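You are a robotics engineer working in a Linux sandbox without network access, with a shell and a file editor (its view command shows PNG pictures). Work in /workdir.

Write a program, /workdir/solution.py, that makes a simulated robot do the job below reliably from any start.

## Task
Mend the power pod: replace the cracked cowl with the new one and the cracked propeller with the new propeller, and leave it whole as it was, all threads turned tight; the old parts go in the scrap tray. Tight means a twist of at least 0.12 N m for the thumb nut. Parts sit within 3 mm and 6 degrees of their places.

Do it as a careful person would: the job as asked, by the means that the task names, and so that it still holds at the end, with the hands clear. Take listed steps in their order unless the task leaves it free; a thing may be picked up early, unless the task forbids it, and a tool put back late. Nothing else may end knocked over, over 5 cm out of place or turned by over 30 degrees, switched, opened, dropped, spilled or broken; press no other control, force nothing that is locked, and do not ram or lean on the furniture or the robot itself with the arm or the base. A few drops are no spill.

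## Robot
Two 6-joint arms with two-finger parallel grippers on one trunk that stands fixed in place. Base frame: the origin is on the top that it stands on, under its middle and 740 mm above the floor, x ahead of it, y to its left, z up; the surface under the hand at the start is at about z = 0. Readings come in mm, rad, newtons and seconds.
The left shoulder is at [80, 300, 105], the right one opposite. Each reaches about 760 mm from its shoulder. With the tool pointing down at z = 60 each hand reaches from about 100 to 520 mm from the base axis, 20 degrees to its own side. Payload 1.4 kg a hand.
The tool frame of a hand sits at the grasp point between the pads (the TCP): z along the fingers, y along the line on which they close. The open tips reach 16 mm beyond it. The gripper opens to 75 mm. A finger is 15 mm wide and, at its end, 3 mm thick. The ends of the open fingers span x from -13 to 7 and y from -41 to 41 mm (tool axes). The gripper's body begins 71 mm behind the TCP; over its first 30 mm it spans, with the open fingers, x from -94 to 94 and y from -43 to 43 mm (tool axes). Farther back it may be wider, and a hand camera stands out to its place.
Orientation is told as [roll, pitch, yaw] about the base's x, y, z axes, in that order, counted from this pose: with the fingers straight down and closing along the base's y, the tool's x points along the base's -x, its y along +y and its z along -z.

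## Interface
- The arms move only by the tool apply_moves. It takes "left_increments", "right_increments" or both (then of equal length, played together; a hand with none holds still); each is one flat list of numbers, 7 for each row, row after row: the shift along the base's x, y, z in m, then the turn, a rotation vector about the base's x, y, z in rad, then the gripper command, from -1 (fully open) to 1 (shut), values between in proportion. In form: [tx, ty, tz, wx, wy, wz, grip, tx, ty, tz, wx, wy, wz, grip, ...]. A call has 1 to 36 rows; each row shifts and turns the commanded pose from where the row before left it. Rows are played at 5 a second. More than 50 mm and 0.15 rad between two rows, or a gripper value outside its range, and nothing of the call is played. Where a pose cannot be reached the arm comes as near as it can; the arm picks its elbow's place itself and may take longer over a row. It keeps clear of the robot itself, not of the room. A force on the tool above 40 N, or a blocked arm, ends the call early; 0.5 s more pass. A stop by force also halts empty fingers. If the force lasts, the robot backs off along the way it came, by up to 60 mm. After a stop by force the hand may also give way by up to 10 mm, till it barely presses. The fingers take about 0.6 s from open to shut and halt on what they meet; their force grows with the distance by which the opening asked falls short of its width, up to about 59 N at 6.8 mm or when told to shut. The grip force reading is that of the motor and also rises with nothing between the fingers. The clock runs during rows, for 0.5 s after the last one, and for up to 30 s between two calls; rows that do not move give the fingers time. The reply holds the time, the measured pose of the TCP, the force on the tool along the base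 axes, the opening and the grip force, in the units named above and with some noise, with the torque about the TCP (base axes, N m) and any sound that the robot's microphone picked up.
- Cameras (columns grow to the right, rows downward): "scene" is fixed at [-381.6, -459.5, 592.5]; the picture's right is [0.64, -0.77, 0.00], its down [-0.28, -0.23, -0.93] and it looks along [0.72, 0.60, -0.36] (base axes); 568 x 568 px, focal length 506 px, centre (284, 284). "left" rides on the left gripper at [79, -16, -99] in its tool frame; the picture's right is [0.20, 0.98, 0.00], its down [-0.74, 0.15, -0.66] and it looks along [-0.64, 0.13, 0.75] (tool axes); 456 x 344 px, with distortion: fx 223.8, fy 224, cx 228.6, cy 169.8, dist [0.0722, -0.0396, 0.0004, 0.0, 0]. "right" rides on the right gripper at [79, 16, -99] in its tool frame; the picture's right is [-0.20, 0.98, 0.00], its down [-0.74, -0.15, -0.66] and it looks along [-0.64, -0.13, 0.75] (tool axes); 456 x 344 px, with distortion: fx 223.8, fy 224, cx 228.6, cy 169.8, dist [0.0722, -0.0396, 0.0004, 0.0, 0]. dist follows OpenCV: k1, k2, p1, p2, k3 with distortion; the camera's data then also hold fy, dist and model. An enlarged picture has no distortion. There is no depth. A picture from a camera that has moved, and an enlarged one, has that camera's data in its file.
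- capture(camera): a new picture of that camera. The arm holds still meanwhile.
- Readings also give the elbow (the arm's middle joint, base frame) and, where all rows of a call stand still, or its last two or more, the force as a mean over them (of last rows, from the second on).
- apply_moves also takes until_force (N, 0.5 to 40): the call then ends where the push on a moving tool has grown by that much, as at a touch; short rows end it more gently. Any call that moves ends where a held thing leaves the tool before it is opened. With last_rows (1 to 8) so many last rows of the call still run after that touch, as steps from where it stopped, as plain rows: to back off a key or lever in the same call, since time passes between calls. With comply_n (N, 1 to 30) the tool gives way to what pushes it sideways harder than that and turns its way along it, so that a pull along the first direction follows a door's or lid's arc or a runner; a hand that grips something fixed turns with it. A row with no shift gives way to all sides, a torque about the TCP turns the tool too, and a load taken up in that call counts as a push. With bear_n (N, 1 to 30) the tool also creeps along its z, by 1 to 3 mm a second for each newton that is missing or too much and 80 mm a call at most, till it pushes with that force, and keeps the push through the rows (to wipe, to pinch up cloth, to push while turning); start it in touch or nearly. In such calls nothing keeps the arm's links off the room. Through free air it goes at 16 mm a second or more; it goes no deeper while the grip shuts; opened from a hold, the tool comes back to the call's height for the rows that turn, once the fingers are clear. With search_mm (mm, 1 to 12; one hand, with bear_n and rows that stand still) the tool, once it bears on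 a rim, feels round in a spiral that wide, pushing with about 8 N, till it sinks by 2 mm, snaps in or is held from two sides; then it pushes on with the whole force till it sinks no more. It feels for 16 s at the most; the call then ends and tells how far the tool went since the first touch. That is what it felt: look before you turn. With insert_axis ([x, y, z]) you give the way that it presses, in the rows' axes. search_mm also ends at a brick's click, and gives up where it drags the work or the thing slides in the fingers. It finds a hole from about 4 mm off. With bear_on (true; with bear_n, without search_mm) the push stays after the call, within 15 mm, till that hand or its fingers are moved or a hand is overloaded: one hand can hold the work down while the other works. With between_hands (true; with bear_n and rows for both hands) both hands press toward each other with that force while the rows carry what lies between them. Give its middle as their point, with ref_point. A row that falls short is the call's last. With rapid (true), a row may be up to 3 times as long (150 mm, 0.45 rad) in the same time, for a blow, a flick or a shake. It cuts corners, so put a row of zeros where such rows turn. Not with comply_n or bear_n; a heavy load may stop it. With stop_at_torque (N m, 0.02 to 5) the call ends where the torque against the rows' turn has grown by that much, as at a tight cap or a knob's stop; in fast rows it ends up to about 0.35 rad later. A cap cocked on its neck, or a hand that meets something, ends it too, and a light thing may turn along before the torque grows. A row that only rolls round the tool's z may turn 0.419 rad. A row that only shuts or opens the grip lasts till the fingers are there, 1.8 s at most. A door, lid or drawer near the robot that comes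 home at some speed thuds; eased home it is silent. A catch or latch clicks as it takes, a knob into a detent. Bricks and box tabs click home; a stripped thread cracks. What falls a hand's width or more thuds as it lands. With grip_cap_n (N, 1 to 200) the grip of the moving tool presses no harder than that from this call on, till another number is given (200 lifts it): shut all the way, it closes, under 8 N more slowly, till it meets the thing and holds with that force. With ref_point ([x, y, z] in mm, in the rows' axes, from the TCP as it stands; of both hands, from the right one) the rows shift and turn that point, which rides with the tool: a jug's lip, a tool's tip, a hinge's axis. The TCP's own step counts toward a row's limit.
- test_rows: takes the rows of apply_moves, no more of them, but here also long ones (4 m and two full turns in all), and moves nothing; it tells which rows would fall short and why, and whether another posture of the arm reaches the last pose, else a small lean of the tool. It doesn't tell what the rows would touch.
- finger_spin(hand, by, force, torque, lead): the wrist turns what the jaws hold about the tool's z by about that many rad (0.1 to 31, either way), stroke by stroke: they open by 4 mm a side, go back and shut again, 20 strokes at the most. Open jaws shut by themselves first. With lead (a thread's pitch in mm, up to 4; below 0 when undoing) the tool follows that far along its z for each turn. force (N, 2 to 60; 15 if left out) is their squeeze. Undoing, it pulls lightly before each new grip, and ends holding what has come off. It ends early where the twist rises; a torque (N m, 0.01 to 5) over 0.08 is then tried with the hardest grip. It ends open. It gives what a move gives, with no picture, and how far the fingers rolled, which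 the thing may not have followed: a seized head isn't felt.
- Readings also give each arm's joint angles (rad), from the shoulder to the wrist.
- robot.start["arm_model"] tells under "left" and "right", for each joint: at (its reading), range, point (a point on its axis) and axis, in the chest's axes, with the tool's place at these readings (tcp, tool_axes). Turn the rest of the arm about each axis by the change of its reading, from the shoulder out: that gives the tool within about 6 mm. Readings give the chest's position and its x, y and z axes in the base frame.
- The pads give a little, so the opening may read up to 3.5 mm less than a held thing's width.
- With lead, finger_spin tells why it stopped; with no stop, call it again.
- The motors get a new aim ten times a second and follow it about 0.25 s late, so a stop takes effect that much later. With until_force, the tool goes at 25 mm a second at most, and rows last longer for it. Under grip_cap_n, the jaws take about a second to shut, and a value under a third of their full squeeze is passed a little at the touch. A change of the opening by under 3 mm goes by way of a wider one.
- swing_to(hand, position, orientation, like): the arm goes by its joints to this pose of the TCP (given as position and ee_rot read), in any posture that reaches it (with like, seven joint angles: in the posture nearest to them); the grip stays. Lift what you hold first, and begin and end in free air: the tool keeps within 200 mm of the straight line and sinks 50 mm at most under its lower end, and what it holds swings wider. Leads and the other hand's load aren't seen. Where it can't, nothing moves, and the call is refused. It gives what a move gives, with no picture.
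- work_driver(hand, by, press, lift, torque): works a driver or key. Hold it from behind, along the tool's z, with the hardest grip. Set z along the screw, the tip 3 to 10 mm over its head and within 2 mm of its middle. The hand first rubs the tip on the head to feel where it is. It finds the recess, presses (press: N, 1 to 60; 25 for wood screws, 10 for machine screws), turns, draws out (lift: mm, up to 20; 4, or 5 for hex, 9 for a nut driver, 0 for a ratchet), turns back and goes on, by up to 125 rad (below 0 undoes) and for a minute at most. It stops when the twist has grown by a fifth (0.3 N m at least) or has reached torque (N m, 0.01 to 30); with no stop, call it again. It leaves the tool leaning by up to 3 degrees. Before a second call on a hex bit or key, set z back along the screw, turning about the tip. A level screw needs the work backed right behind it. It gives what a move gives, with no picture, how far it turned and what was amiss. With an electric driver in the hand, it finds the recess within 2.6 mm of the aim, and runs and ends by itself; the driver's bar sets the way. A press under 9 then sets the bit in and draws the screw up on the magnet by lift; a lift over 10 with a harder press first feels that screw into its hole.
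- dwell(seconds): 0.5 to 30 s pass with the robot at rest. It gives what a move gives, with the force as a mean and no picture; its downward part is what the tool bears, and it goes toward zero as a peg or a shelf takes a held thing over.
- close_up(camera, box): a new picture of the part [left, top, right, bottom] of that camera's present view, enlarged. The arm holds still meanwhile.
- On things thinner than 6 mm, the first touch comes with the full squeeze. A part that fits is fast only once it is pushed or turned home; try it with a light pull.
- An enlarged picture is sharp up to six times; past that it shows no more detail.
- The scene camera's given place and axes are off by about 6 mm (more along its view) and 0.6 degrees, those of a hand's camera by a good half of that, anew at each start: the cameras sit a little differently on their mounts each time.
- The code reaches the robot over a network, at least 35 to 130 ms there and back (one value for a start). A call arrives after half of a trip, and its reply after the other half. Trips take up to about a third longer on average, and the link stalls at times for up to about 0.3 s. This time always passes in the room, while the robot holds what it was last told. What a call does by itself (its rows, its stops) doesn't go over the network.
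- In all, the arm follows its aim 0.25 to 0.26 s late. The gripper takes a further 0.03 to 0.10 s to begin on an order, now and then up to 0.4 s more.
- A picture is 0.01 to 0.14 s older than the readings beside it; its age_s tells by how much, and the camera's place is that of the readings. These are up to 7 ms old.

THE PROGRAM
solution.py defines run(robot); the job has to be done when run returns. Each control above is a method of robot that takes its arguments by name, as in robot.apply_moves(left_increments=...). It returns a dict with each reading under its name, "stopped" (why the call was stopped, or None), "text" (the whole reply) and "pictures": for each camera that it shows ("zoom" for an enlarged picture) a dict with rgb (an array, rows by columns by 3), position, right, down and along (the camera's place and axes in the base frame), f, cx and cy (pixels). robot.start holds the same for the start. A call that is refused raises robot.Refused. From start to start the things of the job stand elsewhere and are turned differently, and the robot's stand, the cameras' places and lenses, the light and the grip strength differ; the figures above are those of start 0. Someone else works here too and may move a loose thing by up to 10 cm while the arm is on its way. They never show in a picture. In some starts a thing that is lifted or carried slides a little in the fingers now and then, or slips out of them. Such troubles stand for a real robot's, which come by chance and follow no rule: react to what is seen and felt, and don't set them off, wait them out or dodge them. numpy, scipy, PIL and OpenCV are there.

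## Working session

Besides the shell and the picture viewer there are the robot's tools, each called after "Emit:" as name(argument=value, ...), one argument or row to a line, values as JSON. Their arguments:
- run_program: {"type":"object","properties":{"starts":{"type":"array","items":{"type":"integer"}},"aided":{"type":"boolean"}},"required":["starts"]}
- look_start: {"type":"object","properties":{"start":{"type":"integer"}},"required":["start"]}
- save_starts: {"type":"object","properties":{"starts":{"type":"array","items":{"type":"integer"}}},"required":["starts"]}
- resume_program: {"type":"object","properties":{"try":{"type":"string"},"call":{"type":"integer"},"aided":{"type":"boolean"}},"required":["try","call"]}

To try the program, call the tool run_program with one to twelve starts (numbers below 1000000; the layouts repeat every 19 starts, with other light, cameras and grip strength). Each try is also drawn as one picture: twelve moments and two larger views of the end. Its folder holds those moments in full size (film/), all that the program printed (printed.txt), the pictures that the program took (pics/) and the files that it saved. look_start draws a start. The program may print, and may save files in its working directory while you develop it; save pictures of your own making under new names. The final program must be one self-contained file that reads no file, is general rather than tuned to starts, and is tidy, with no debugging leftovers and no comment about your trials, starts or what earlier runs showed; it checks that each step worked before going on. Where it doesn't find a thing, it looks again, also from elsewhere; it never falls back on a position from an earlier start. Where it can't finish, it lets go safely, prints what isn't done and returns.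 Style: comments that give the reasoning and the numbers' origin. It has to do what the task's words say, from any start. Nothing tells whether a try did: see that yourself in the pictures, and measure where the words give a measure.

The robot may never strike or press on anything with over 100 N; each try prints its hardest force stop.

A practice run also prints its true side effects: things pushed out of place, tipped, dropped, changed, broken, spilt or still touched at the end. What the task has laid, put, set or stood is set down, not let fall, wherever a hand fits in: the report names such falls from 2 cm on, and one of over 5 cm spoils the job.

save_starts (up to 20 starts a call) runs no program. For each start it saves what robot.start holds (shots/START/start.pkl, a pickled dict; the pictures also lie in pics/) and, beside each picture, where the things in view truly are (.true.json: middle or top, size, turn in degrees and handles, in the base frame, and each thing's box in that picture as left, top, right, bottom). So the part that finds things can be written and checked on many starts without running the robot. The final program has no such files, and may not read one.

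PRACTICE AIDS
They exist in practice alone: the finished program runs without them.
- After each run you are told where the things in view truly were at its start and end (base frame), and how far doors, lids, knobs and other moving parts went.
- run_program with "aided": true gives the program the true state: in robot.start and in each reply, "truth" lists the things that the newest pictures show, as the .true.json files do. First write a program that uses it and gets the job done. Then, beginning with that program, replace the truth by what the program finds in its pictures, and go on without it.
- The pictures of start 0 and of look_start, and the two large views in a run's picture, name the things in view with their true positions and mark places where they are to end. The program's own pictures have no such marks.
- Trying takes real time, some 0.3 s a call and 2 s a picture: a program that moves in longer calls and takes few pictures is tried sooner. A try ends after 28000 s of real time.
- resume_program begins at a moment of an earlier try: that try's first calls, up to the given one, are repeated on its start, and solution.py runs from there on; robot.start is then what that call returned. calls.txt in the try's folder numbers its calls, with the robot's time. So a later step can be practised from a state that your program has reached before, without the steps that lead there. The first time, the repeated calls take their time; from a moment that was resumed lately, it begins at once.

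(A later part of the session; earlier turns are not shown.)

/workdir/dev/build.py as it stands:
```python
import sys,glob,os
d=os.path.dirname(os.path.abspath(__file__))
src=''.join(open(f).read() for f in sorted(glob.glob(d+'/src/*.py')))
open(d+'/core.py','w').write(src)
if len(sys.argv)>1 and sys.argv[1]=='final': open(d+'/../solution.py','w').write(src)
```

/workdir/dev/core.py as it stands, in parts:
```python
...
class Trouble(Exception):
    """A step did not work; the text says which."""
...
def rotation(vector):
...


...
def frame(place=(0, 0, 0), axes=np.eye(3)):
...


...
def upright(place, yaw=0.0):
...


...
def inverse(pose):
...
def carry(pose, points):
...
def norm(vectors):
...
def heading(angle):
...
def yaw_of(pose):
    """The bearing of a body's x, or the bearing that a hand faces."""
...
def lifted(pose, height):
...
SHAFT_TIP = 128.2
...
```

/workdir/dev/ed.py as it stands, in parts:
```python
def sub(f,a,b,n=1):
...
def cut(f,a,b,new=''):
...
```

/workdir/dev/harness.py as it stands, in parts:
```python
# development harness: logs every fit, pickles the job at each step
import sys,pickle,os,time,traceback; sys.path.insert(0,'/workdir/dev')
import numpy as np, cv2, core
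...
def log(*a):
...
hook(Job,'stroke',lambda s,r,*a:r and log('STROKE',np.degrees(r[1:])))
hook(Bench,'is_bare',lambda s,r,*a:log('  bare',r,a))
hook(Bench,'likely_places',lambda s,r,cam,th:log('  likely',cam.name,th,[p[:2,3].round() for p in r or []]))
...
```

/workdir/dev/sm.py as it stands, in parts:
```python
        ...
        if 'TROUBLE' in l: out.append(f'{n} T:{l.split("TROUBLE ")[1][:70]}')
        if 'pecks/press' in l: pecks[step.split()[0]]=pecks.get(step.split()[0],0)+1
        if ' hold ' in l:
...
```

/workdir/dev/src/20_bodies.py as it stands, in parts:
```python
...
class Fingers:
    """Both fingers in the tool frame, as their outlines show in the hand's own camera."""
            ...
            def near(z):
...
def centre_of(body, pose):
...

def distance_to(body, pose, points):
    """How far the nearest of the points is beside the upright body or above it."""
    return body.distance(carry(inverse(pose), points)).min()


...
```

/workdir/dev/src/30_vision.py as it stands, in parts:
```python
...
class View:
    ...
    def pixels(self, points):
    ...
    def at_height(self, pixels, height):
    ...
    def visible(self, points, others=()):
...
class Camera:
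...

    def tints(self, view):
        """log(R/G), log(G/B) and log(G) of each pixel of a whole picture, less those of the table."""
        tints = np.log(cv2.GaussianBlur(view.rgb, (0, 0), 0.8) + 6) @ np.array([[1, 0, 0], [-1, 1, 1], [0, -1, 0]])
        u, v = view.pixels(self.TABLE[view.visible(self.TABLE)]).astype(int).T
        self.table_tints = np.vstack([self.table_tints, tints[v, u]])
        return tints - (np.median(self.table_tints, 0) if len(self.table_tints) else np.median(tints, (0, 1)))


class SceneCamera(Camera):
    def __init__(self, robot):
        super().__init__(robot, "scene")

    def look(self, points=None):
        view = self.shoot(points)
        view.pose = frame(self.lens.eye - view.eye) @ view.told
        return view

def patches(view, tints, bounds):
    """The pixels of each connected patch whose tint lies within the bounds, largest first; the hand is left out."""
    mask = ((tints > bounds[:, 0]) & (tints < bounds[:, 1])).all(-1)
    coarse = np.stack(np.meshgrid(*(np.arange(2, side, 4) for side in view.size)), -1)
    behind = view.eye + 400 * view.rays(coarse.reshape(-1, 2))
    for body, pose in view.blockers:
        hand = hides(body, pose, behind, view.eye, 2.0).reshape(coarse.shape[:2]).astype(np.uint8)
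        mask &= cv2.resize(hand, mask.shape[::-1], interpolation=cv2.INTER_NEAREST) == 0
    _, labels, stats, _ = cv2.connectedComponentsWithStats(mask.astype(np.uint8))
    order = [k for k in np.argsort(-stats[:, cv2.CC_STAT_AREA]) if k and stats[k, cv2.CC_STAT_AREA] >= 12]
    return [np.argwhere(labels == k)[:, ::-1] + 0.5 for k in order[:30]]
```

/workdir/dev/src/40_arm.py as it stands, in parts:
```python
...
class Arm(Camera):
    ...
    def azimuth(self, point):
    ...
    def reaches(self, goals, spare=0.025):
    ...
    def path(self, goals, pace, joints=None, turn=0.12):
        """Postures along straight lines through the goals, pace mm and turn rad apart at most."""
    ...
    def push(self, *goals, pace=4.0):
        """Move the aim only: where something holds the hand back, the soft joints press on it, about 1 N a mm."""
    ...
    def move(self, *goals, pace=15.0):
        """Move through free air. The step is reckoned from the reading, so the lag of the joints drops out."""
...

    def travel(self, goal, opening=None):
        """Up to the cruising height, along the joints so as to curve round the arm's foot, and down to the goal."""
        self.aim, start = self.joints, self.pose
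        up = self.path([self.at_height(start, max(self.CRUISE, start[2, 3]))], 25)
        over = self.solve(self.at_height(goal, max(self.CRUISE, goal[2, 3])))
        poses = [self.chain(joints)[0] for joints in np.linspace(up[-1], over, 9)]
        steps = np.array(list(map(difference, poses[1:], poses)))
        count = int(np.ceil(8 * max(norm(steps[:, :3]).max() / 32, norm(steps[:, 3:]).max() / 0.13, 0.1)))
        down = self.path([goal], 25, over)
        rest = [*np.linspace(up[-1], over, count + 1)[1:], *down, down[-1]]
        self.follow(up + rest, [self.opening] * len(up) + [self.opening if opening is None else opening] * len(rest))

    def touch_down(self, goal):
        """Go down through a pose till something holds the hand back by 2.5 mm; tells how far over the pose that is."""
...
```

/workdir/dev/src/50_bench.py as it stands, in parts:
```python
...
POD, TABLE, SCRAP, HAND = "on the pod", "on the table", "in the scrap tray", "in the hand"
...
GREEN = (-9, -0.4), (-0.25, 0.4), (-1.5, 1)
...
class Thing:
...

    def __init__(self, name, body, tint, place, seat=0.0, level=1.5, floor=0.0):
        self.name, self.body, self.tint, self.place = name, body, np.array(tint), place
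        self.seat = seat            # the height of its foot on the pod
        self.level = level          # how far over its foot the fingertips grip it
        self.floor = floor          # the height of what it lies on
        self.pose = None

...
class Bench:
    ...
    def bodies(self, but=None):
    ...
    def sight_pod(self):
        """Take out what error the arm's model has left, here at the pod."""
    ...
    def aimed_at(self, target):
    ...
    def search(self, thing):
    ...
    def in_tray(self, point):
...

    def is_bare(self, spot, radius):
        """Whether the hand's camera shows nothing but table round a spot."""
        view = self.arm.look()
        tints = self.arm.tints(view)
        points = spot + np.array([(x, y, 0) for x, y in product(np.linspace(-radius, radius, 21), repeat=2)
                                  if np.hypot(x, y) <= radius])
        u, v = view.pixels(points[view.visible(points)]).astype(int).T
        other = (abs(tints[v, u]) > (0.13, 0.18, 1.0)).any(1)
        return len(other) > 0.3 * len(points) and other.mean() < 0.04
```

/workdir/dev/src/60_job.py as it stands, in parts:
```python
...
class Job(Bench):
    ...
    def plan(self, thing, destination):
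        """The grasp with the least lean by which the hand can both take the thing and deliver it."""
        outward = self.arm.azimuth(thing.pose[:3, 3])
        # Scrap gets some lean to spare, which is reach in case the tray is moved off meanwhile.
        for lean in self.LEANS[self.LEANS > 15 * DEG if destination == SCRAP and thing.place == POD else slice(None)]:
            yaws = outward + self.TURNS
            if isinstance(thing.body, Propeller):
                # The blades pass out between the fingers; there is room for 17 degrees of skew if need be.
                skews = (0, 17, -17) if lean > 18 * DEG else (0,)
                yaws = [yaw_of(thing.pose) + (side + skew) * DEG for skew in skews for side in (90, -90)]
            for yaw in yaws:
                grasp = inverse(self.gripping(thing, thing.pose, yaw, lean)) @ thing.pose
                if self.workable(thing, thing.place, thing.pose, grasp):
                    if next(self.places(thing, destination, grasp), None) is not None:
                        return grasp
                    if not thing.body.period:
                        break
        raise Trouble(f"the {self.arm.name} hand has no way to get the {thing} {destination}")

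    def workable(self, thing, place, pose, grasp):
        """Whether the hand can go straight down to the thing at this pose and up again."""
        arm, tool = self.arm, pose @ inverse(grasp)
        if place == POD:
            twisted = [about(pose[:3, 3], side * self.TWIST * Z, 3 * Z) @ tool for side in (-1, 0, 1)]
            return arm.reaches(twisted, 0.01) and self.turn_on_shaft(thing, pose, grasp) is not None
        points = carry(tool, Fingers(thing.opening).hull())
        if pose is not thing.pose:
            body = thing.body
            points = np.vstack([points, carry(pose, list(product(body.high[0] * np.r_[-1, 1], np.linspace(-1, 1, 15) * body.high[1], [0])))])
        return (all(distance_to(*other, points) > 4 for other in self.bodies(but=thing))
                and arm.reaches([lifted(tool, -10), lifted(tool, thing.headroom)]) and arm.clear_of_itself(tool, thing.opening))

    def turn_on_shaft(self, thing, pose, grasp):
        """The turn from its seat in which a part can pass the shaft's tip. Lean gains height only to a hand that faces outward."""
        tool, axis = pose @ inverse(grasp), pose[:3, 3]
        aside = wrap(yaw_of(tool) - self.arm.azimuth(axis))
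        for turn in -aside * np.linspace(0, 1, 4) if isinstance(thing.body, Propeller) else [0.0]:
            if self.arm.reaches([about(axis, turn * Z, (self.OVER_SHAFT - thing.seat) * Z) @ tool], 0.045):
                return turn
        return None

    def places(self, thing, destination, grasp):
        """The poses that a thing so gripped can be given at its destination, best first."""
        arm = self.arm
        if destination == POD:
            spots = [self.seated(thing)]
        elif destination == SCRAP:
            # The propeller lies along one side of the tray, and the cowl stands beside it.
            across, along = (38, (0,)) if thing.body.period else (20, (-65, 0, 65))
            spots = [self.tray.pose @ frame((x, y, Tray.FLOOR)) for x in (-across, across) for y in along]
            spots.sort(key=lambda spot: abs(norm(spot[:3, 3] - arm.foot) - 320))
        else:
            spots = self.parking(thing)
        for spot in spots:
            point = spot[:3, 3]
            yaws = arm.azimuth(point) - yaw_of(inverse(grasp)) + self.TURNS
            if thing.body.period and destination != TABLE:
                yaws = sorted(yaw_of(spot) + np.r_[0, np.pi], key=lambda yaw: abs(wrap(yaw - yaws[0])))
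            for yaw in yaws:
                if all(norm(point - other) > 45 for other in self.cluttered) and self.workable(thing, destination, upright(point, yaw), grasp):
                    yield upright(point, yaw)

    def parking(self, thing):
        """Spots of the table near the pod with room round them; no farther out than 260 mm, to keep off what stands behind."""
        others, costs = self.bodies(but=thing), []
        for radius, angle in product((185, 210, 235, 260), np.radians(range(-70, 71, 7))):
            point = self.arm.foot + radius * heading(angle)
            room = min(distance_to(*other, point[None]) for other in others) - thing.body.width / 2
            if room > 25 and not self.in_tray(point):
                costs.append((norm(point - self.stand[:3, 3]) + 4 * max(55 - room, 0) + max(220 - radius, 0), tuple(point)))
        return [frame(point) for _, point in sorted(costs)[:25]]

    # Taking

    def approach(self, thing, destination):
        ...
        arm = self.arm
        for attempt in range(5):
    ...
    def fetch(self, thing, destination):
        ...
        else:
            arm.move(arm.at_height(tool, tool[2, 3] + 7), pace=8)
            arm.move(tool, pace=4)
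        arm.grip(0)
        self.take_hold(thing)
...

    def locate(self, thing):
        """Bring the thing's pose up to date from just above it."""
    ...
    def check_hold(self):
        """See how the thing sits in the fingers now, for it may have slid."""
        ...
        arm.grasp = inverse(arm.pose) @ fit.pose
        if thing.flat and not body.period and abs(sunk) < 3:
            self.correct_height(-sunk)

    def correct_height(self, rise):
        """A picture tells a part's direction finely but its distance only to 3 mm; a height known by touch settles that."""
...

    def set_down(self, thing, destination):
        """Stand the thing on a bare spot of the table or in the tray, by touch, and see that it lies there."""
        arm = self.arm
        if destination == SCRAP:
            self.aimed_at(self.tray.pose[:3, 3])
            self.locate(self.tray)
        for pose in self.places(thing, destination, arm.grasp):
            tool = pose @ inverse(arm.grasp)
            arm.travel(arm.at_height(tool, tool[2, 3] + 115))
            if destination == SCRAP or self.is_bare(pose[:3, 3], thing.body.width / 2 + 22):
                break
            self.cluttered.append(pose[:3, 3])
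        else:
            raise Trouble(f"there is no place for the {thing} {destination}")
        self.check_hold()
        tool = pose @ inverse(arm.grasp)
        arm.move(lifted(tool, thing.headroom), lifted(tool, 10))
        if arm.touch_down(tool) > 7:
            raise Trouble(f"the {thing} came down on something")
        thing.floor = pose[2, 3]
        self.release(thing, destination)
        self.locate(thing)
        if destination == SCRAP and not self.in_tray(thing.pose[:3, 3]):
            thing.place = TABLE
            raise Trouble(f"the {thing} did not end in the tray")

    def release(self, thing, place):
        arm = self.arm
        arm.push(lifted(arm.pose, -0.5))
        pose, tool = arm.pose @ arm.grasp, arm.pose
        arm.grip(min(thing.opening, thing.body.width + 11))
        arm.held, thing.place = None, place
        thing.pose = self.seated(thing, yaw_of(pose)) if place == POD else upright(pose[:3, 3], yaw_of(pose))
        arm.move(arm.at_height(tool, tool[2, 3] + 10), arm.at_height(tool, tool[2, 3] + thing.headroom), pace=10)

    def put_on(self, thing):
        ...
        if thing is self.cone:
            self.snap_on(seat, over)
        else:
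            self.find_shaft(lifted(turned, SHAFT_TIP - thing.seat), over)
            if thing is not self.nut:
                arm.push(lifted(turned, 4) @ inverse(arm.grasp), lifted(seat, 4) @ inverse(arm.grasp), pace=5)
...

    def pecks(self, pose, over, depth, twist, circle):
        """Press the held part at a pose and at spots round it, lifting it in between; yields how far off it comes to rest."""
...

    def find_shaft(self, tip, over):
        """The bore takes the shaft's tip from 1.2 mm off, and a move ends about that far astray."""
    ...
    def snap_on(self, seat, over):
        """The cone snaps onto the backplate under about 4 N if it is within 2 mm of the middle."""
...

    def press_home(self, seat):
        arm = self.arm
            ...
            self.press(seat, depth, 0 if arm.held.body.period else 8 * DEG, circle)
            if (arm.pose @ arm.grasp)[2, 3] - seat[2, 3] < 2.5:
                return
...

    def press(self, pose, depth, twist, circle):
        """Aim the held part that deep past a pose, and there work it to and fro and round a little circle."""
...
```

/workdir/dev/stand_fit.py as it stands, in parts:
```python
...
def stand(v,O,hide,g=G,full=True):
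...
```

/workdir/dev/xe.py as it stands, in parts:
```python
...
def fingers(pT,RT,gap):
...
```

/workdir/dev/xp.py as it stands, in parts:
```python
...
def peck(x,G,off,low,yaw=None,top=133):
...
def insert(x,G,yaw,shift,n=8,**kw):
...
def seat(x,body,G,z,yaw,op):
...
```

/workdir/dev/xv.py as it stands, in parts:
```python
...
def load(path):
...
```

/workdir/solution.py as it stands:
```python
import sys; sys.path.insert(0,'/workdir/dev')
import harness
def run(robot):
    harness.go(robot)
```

```bash
cd /workdir/dev; cat > /tmp/e3.py <<'EOF'
import sys; sys.path.insert(0,'/workdir/dev')
from ed import *
# colours
sub('30_vision.py','''    def tints(self, view):
        """log(R/G), log(G/B) and log(G) of each pixel of a whole picture, less those of the table."""
        tints = np.log(cv2.GaussianBlur(view.rgb, (0, 0), 0.8) + 6) @ np.array([[1, 0, 0], [-1, 1, 1], [0, -1, 0]])
        u, v = view.pixels(self.TABLE[view.visible(self.TABLE)]).astype(int).T
        self.table_tints = np.vstack([self.table_tints, tints[v, u]])
        return tints - (np.median(self.table_tints, 0) if len(self.table_tints) else np.median(tints, (0, 1)))
''','''    def tints(self, view):
        """log(R/G), log(G/B) and log(G) of each pixel, less those of the table."""
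        tints = np.log(cv2.GaussianBlur(view.rgb, (0, 0), 0.8) + 6) @ np.array([[1, 0, 0], [-1, 1, 1], [0, -1, 0]])
        if view.focal[0] < 1.05 * self.lens.focal[0] or not len(self.table_tints):      # close-ups show too little table
            u, v = view.pixels(self.TABLE[view.visible(self.TABLE)]).astype(int).T
            self.table_tints = np.vstack([self.table_tints, tints[v, u]])
        return tints - (np.median(self.table_tints, 0) if len(self.table_tints) else np.median(tints, (0, 1)))

    def shares(self, view, points, colours, others=()):
        """What share of the points shows in each of the colours; none if most points are hidden."""
        seen = view.visible(points, others)
        u, v = view.pixels(points[seen]).astype(int).T
        tints = self.tints(view)[v, u]
        return [coloured(tints, colour).mean() if seen.mean() > 0.15 else 0.0 for colour in colours]
''')
sub('30_vision.py','''def patches(view, tints, bounds):''','''def coloured(tints, bounds):
    low, high = np.transpose(bounds)
    return ((tints > low) & (tints < high)).all(-1)


def patches(view, tints, bounds):''')
sub('30_vision.py','''    mask = ((tints > bounds[:, 0]) & (tints < bounds[:, 1])).all(-1)
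''','''    mask = coloured(tints, bounds)
''')
sub('50_bench.py','''RED = ''','''WOOD = (-0.13, 0.13), (-0.18, 0.18), (-1, 1)
RED = ''')
sub('50_bench.py','name, body, np.array(tint), place','name, body, tint, place')
sub('20_bodies.py','''def distance_to(body''','''def footprint(body, pose, margin):
    """Points all over the ground that the upright body covers, and that much round it."""
    grid = np.array(list(product(*(np.linspace(-1, 1, 21) * (half + margin) for half in body.high[:2]), [0.0])))
    return carry(pose, grid[norm(grid) <= body.high[0] + margin] if body.high[0] == body.high[1] else grid)


def distance_to(body''')
sub('50_bench.py','''            return None
        middle = centre_of(body, fit.pose)''','''            return None
        if thing is self.tray:
            # Much of its outline is often hidden, and other straight edges abound; its floor must show too.
            green, wood = camera.shares(view, footprint(body, fit.pose, -12), (GREEN, WOOD), self.bodies(but=thing))
            if green < 0.3 or wood > 0.08:
                return None
        middle = centre_of(body, fit.pose)''')
cut('50_bench.py','    def is_bare(self',None,'''    def is_free(self, thing, pose, place):
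        """Whether the hand's camera shows bare table round the thing's pose, or else the tray's floor with its lettering."""
        points = footprint(thing.body, pose, 22 if place == TABLE else 4)
        green, wood = self.arm.shares(self.arm.look(), points, (GREEN, WOOD))
        return wood > 0.96 if place == TABLE else green > 0.5 and wood < 0.04
''')
cut('60_job.py','    def set_down(self','    def release(self','''    def set_down(self, thing, destination):
        """Stand the thing on a free spot of the table or in the tray, by touch, and see that it lies there."""
        arm = self.arm
        if destination == SCRAP:
            # The held part hides the tray's far end, so the camera takes in the near one.
            self.aimed_at(self.tray.pose[:3, 3] - 60 * heading(arm.azimuth(self.tray.pose[:3, 3])))
            self.locate(self.tray)
        for pose in self.places(thing, destination, arm.grasp):
            tool = pose @ inverse(arm.grasp)
            arm.travel(arm.at_height(tool, tool[2, 3] + 115))
            self.check_hold()
            if self.is_free(thing, pose, destination):
                break
            self.cluttered += [pose[:3, 3]] if destination == TABLE else []
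        else:
            raise Trouble(f"there is no place for the {thing} {destination}")
        tool = lifted(pose, self.overhang()) @ inverse(arm.grasp)
        arm.move(lifted(tool, thing.headroom), lifted(tool, 10))
        if arm.touch_down(tool) > 7:
            raise Trouble(f"the {thing} came down on something")
        thing.floor = pose[2, 3]
        self.release(thing, TABLE)
        self.locate(thing)
        if destination == SCRAP:
            if not self.in_tray(thing.pose[:3, 3]):
                raise Trouble(f"the {thing} did not end in the tray")
            thing.place = SCRAP

    def overhang(self):
        """How far the fingertips reach below the held part's foot: they land first then, and the part sinks the rest."""
        tips = [(x, 0, Fingers.TIP) for x in (Fingers.FAR[-1], Fingers.NEAR)]
        return max(0.0, -carry(inverse(self.arm.grasp), tips)[:, 2].min())

''')
sub('60_job.py','''            if (arm.pose @ arm.grasp)[2, 3] - seat[2, 3] < 2.5:''','''            if (arm.pose @ arm.grasp)[2, 3] - seat[2, 3] < 2.5 + self.overhang():''')
# settle before the grip
sub('40_arm.py','''    def travel(self''','''    def settle(self, goal):
        """Go to a pose and make up for where the joints stuck; far out that is by up to 6 mm."""
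        self.move(goal, pace=4)
        for _ in range(3):
            miss = (goal - self.pose)[:3, 3]
            if abs(miss[2]) < 1.3 and norm(miss) < 3:
                break
            self.move(goal, pace=2)

    def travel(self''')
sub('60_job.py','''            arm.move(tool, pace=4)
''','''            arm.settle(tool)
''')
# spare reach when planning
sub('60_job.py','''                if self.workable(thing, thing.place, thing.pose, grasp):
                    if next(self.places(thing, destination, grasp), None) is not None:''','''                if self.workable(thing, thing.place, thing.pose, grasp, self.SPARE):
                    if next(self.places(thing, destination, grasp, self.SPARE), None) is not None:''')
sub('60_job.py','def workable(self, thing, place, pose, grasp):','def workable(self, thing, place, pose, grasp, spare):')
sub('60_job.py','arm.reaches(twisted, 0.01) and self.turn_on_shaft(thing, pose, grasp) is not None','arm.reaches(twisted, spare) and self.turn_on_shaft(thing, pose, grasp, spare) is not None')
sub('60_job.py','arm.reaches([lifted(tool, -10), lifted(tool, thing.headroom)])','arm.reaches([lifted(tool, -10), lifted(tool, thing.headroom)], spare)')
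sub('60_job.py','def turn_on_shaft(self, thing, pose, grasp):','def turn_on_shaft(self, thing, pose, grasp, spare=0.0):')
sub('60_job.py','@ tool], 0.045):','@ tool], 0.025 + spare):')
sub('60_job.py','def places(self, thing, destination, grasp):','def places(self, thing, destination, grasp, spare=0.0):')
sub('60_job.py','upright(point, yaw), grasp):','upright(point, yaw), grasp, spare):')
sub('60_job.py','''    TWIST = ''','''    SPARE = 0.03                # rad more that a plan leaves each joint, since no grip comes out just as planned
    TWIST = ''')
cut('60_job.py','    def parking(self','    # Taking','''    def parking(self, thing):
        """Spots of the table with room round them, near the pod if may be. Past x = 350 the leaflet is too near."""
        others, costs = self.bodies(but=thing), []
        for radius, angle in product(range(185, 361, 25), np.radians(range(-84, 85, 6))):
            point = self.arm.foot + radius * heading(angle)
            room = min(distance_to(*other, point[None]) for other in others) - thing.body.width / 2
            if room > 25 and not self.in_tray(point) and point[0] < 350 and abs(point[1]) < 600:
                awkward = max(220 - radius, 0) + 3 * max(radius - 260, 0) + 4 * max(55 - room, 0)
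                costs.append((norm(point - self.stand[:3, 3]) + awkward, tuple(point)))
        return [frame(point) for _, point in sorted(costs)[:40]]

''')
# heights
sub('60_job.py','''        if thing.flat and not body.period and abs(sunk) < 3:
            self.correct_height(-sunk)''','''        if not isinstance(body, Propeller) and abs(sunk) < 3.5:
            self.correct_height(-sunk * (1.0 if thing.flat else 0.6))''')
cut('60_job.py','    def pecks(self','    def press_home(self','''    def peck(self, pose, over, went_in, depth, twist, circle):
        """Press the held part at the pose in which it meets the pod, and at spots round it, till it goes in."""
        arm = self.arm
        outward, shift = rotation(yaw_of(arm.pose) * Z), np.zeros(3)
        for offsets in self.PECKS:
            self.check_hold()
            self.sight_pod()
            arm.move(lifted(pose, 5) @ inverse(arm.grasp), pace=5)
            for count, offset in enumerate(offsets):
                aim = frame(outward @ (*offset, 0)) @ pose
                arm.aim = arm.joints
                arm.push(frame(shift + 3.5 * Z) @ aim @ inverse(arm.grasp))
                self.press(frame(shift) @ aim, depth, twist, circle)
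                off = (arm.pose @ arm.grasp - aim)[:3, 3]
                if went_in(off[2]):
                    return
                shift -= 0.5 * off * (1, 1, 0)
                # Where it has come to rest tells its height in the fingers.
                if count == 0 and 1 < abs(off[2]) < 5:
                    self.correct_height(-0.7 * off[2])
                arm.push(lifted(pose, 5) @ inverse(arm.grasp))
            arm.move(over @ inverse(arm.grasp), pace=6)
        raise Trouble(f"the {arm.held} does not go on")

''')
sub('60_job.py','''            self.snap_on(seat, over)
        else:
            self.find_shaft(lifted(turned, SHAFT_TIP - thing.seat), over)
''','''            # It snaps onto the backplate under about 4 N if it is within 2 mm of the middle.
            arm.heard.clear()
            self.peck(seat, over, lambda height: arm.heard[-1:] == ["snap"], 8, 0, 0)
        else:
            # A bore takes the shaft from 1.2 mm off; else it rests on the tip's chamfer, 0.8 mm down.
            tip = lifted(turned, SHAFT_TIP - 0.8 - thing.seat)
            self.peck(tip, over, lambda height: height < -3.7, 4, self.TWIST, 1.5)
''')
EOF
python3 /tmp/e3.py && python3 build.py && sed -i "s/hook(Bench,'is_bare',lambda s,r,\*a:log('  bare',r,a))/hook(Bench,'is_free',lambda s,r,th,p,d:log('  free',r,p[:2,3],d))\nhook(Camera,'shares',lambda s,r,*a:log('   shares',np.round(np.array(r)*100)))/" harness.py && sed -i "s#'pecks/press'#'peck/press'#" sm.py && cat > /tmp/d.py <<'EOF'
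import sys,pickle,glob,re; sys.path.insert(0,'/workdir/dev')
import harness; from core import *; from dbg import ps
harness.log=lambda *a:None
J=pickle.load(open('/workdir/runs/033_start6/state4.pkl','rb'))
print([p[:2,3].round() for p in J.parking(J.backplate)][:8])
for d in sorted(glob.glob('/workdir/runs/033_*')):
    J=pickle.load(open(d+'/state4.pkl','rb')); out=[]
    for l in open(d+'/log.txt'):
        m=re.search(r'fit (\d+) ex (\w+) scrap tray (\S+)',l)
        if m:
            tag,v,b,g,f,a,k=pickle.load(open(d+f'/fits/{int(m.group(1)):03d}.pkl','rb')); v.rgb=v.rgb.astype(np.float32)
            cam={'scene':J.scene,'left':J.arms[0],'right':J.arms[1]}[m.group(2)]
            s=cam.shares(v,footprint(b,f.pose,-12),(GREEN,WOOD),a[3])
            out.append(f'{m.group(2)[0]}{m.group(3)}:{s[0]:.2f},{s[1]:.2f}')
    print(d[-8:],' '.join(out))
EOF
python3 /tmp/d.py
```

```text
[array([ 79., 116.]), array([82., 91.]), array([87., 41.]), array([ 87., 559.]), array([ 79., 484.]), array([ 85., 534.]), array([ 82., 509.]), array([114.,  46.])]
_start10 s0.32/38:0.17,0.17 s0.35/19:0.16,0.35 l0.66/34:0.95,0.00 l0.84/52:0.97,0.00 l0.70/37:0.98,0.00
_start12 s0.76/91:0.86,0.00 l0.82/58:0.95,0.00 l0.74/45:0.97,0.00
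_start13 s0.98/118:0.96,0.00 l0.93/46:0.97,0.00 l0.72/29:0.98,0.00
_start14 s0.84/101:0.92,0.00 l0.83/57:0.96,0.00 l0.80/50:0.95,0.00
_start15 s0.77/75:0.79,0.00 r0.94/48:0.96,0.00 r1.00/39:0.97,0.00 r0.95/37:0.98,0.00 r0.67/49:0.47,0.44
start201 s0.68/82:0.90,0.00 r0.88/48:0.95,0.00 r1.00/39:0.98,0.00 r0.89/31:0.97,0.00 s0.81/97:0.92,0.00
start202 s0.99/119:0.96,0.00 l0.76/52:0.96,0.00 l0.70/36:0.98,0.00
start203 s0.99/119:0.96,0.00 l0.84/46:0.97,0.00 l0.88/30:0.99,0.00 l0.92/35:0.99,0.00 l0.94/37:0.99,0.00 s1.00/120:0.95,0.00
start204 s0.96/115:0.94,0.00 l0.83/56:0.98,0.00 l0.85/48:0.99,0.00
start205 s0.50/60:0.68,0.00 l0.54/40:0.66,0.31 l0.74/68:0.92,0.00 r0.90/46:0.97,0.00 r1.00/36:0.97,0.00 r1.00/37:0.97,0.00 r0.67/46:0.48,0.45 s0.62/74:0.82,0.00
start206 s0.33/37:0.54,0.32 l0.74/72:0.88,0.00 r0.95/57:0.94,0.00 r0.98/42:0.98,0.00 r0.93/38:0.99,0.00 s0.79/94:0.93,0.01
3_start6 s0.96/115:0.95,0.00 l1.00/52:0.95,0.00
```

```bash
cd /workdir/dev; sed -i 's/np.radians(range(-84, 85, 6))/np.radians(range(-72, 73, 6))/' src/60_job.py; python3 build.py; python3 /tmp/d.py | head -1
```

```text
[array([148.,  29.]), array([176.,  40.]), array([156.,   5.]), array([186.,  17.]), array([215., 568.]), array([156., 595.]), array([228., 590.]), array([186., 583.])]
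```

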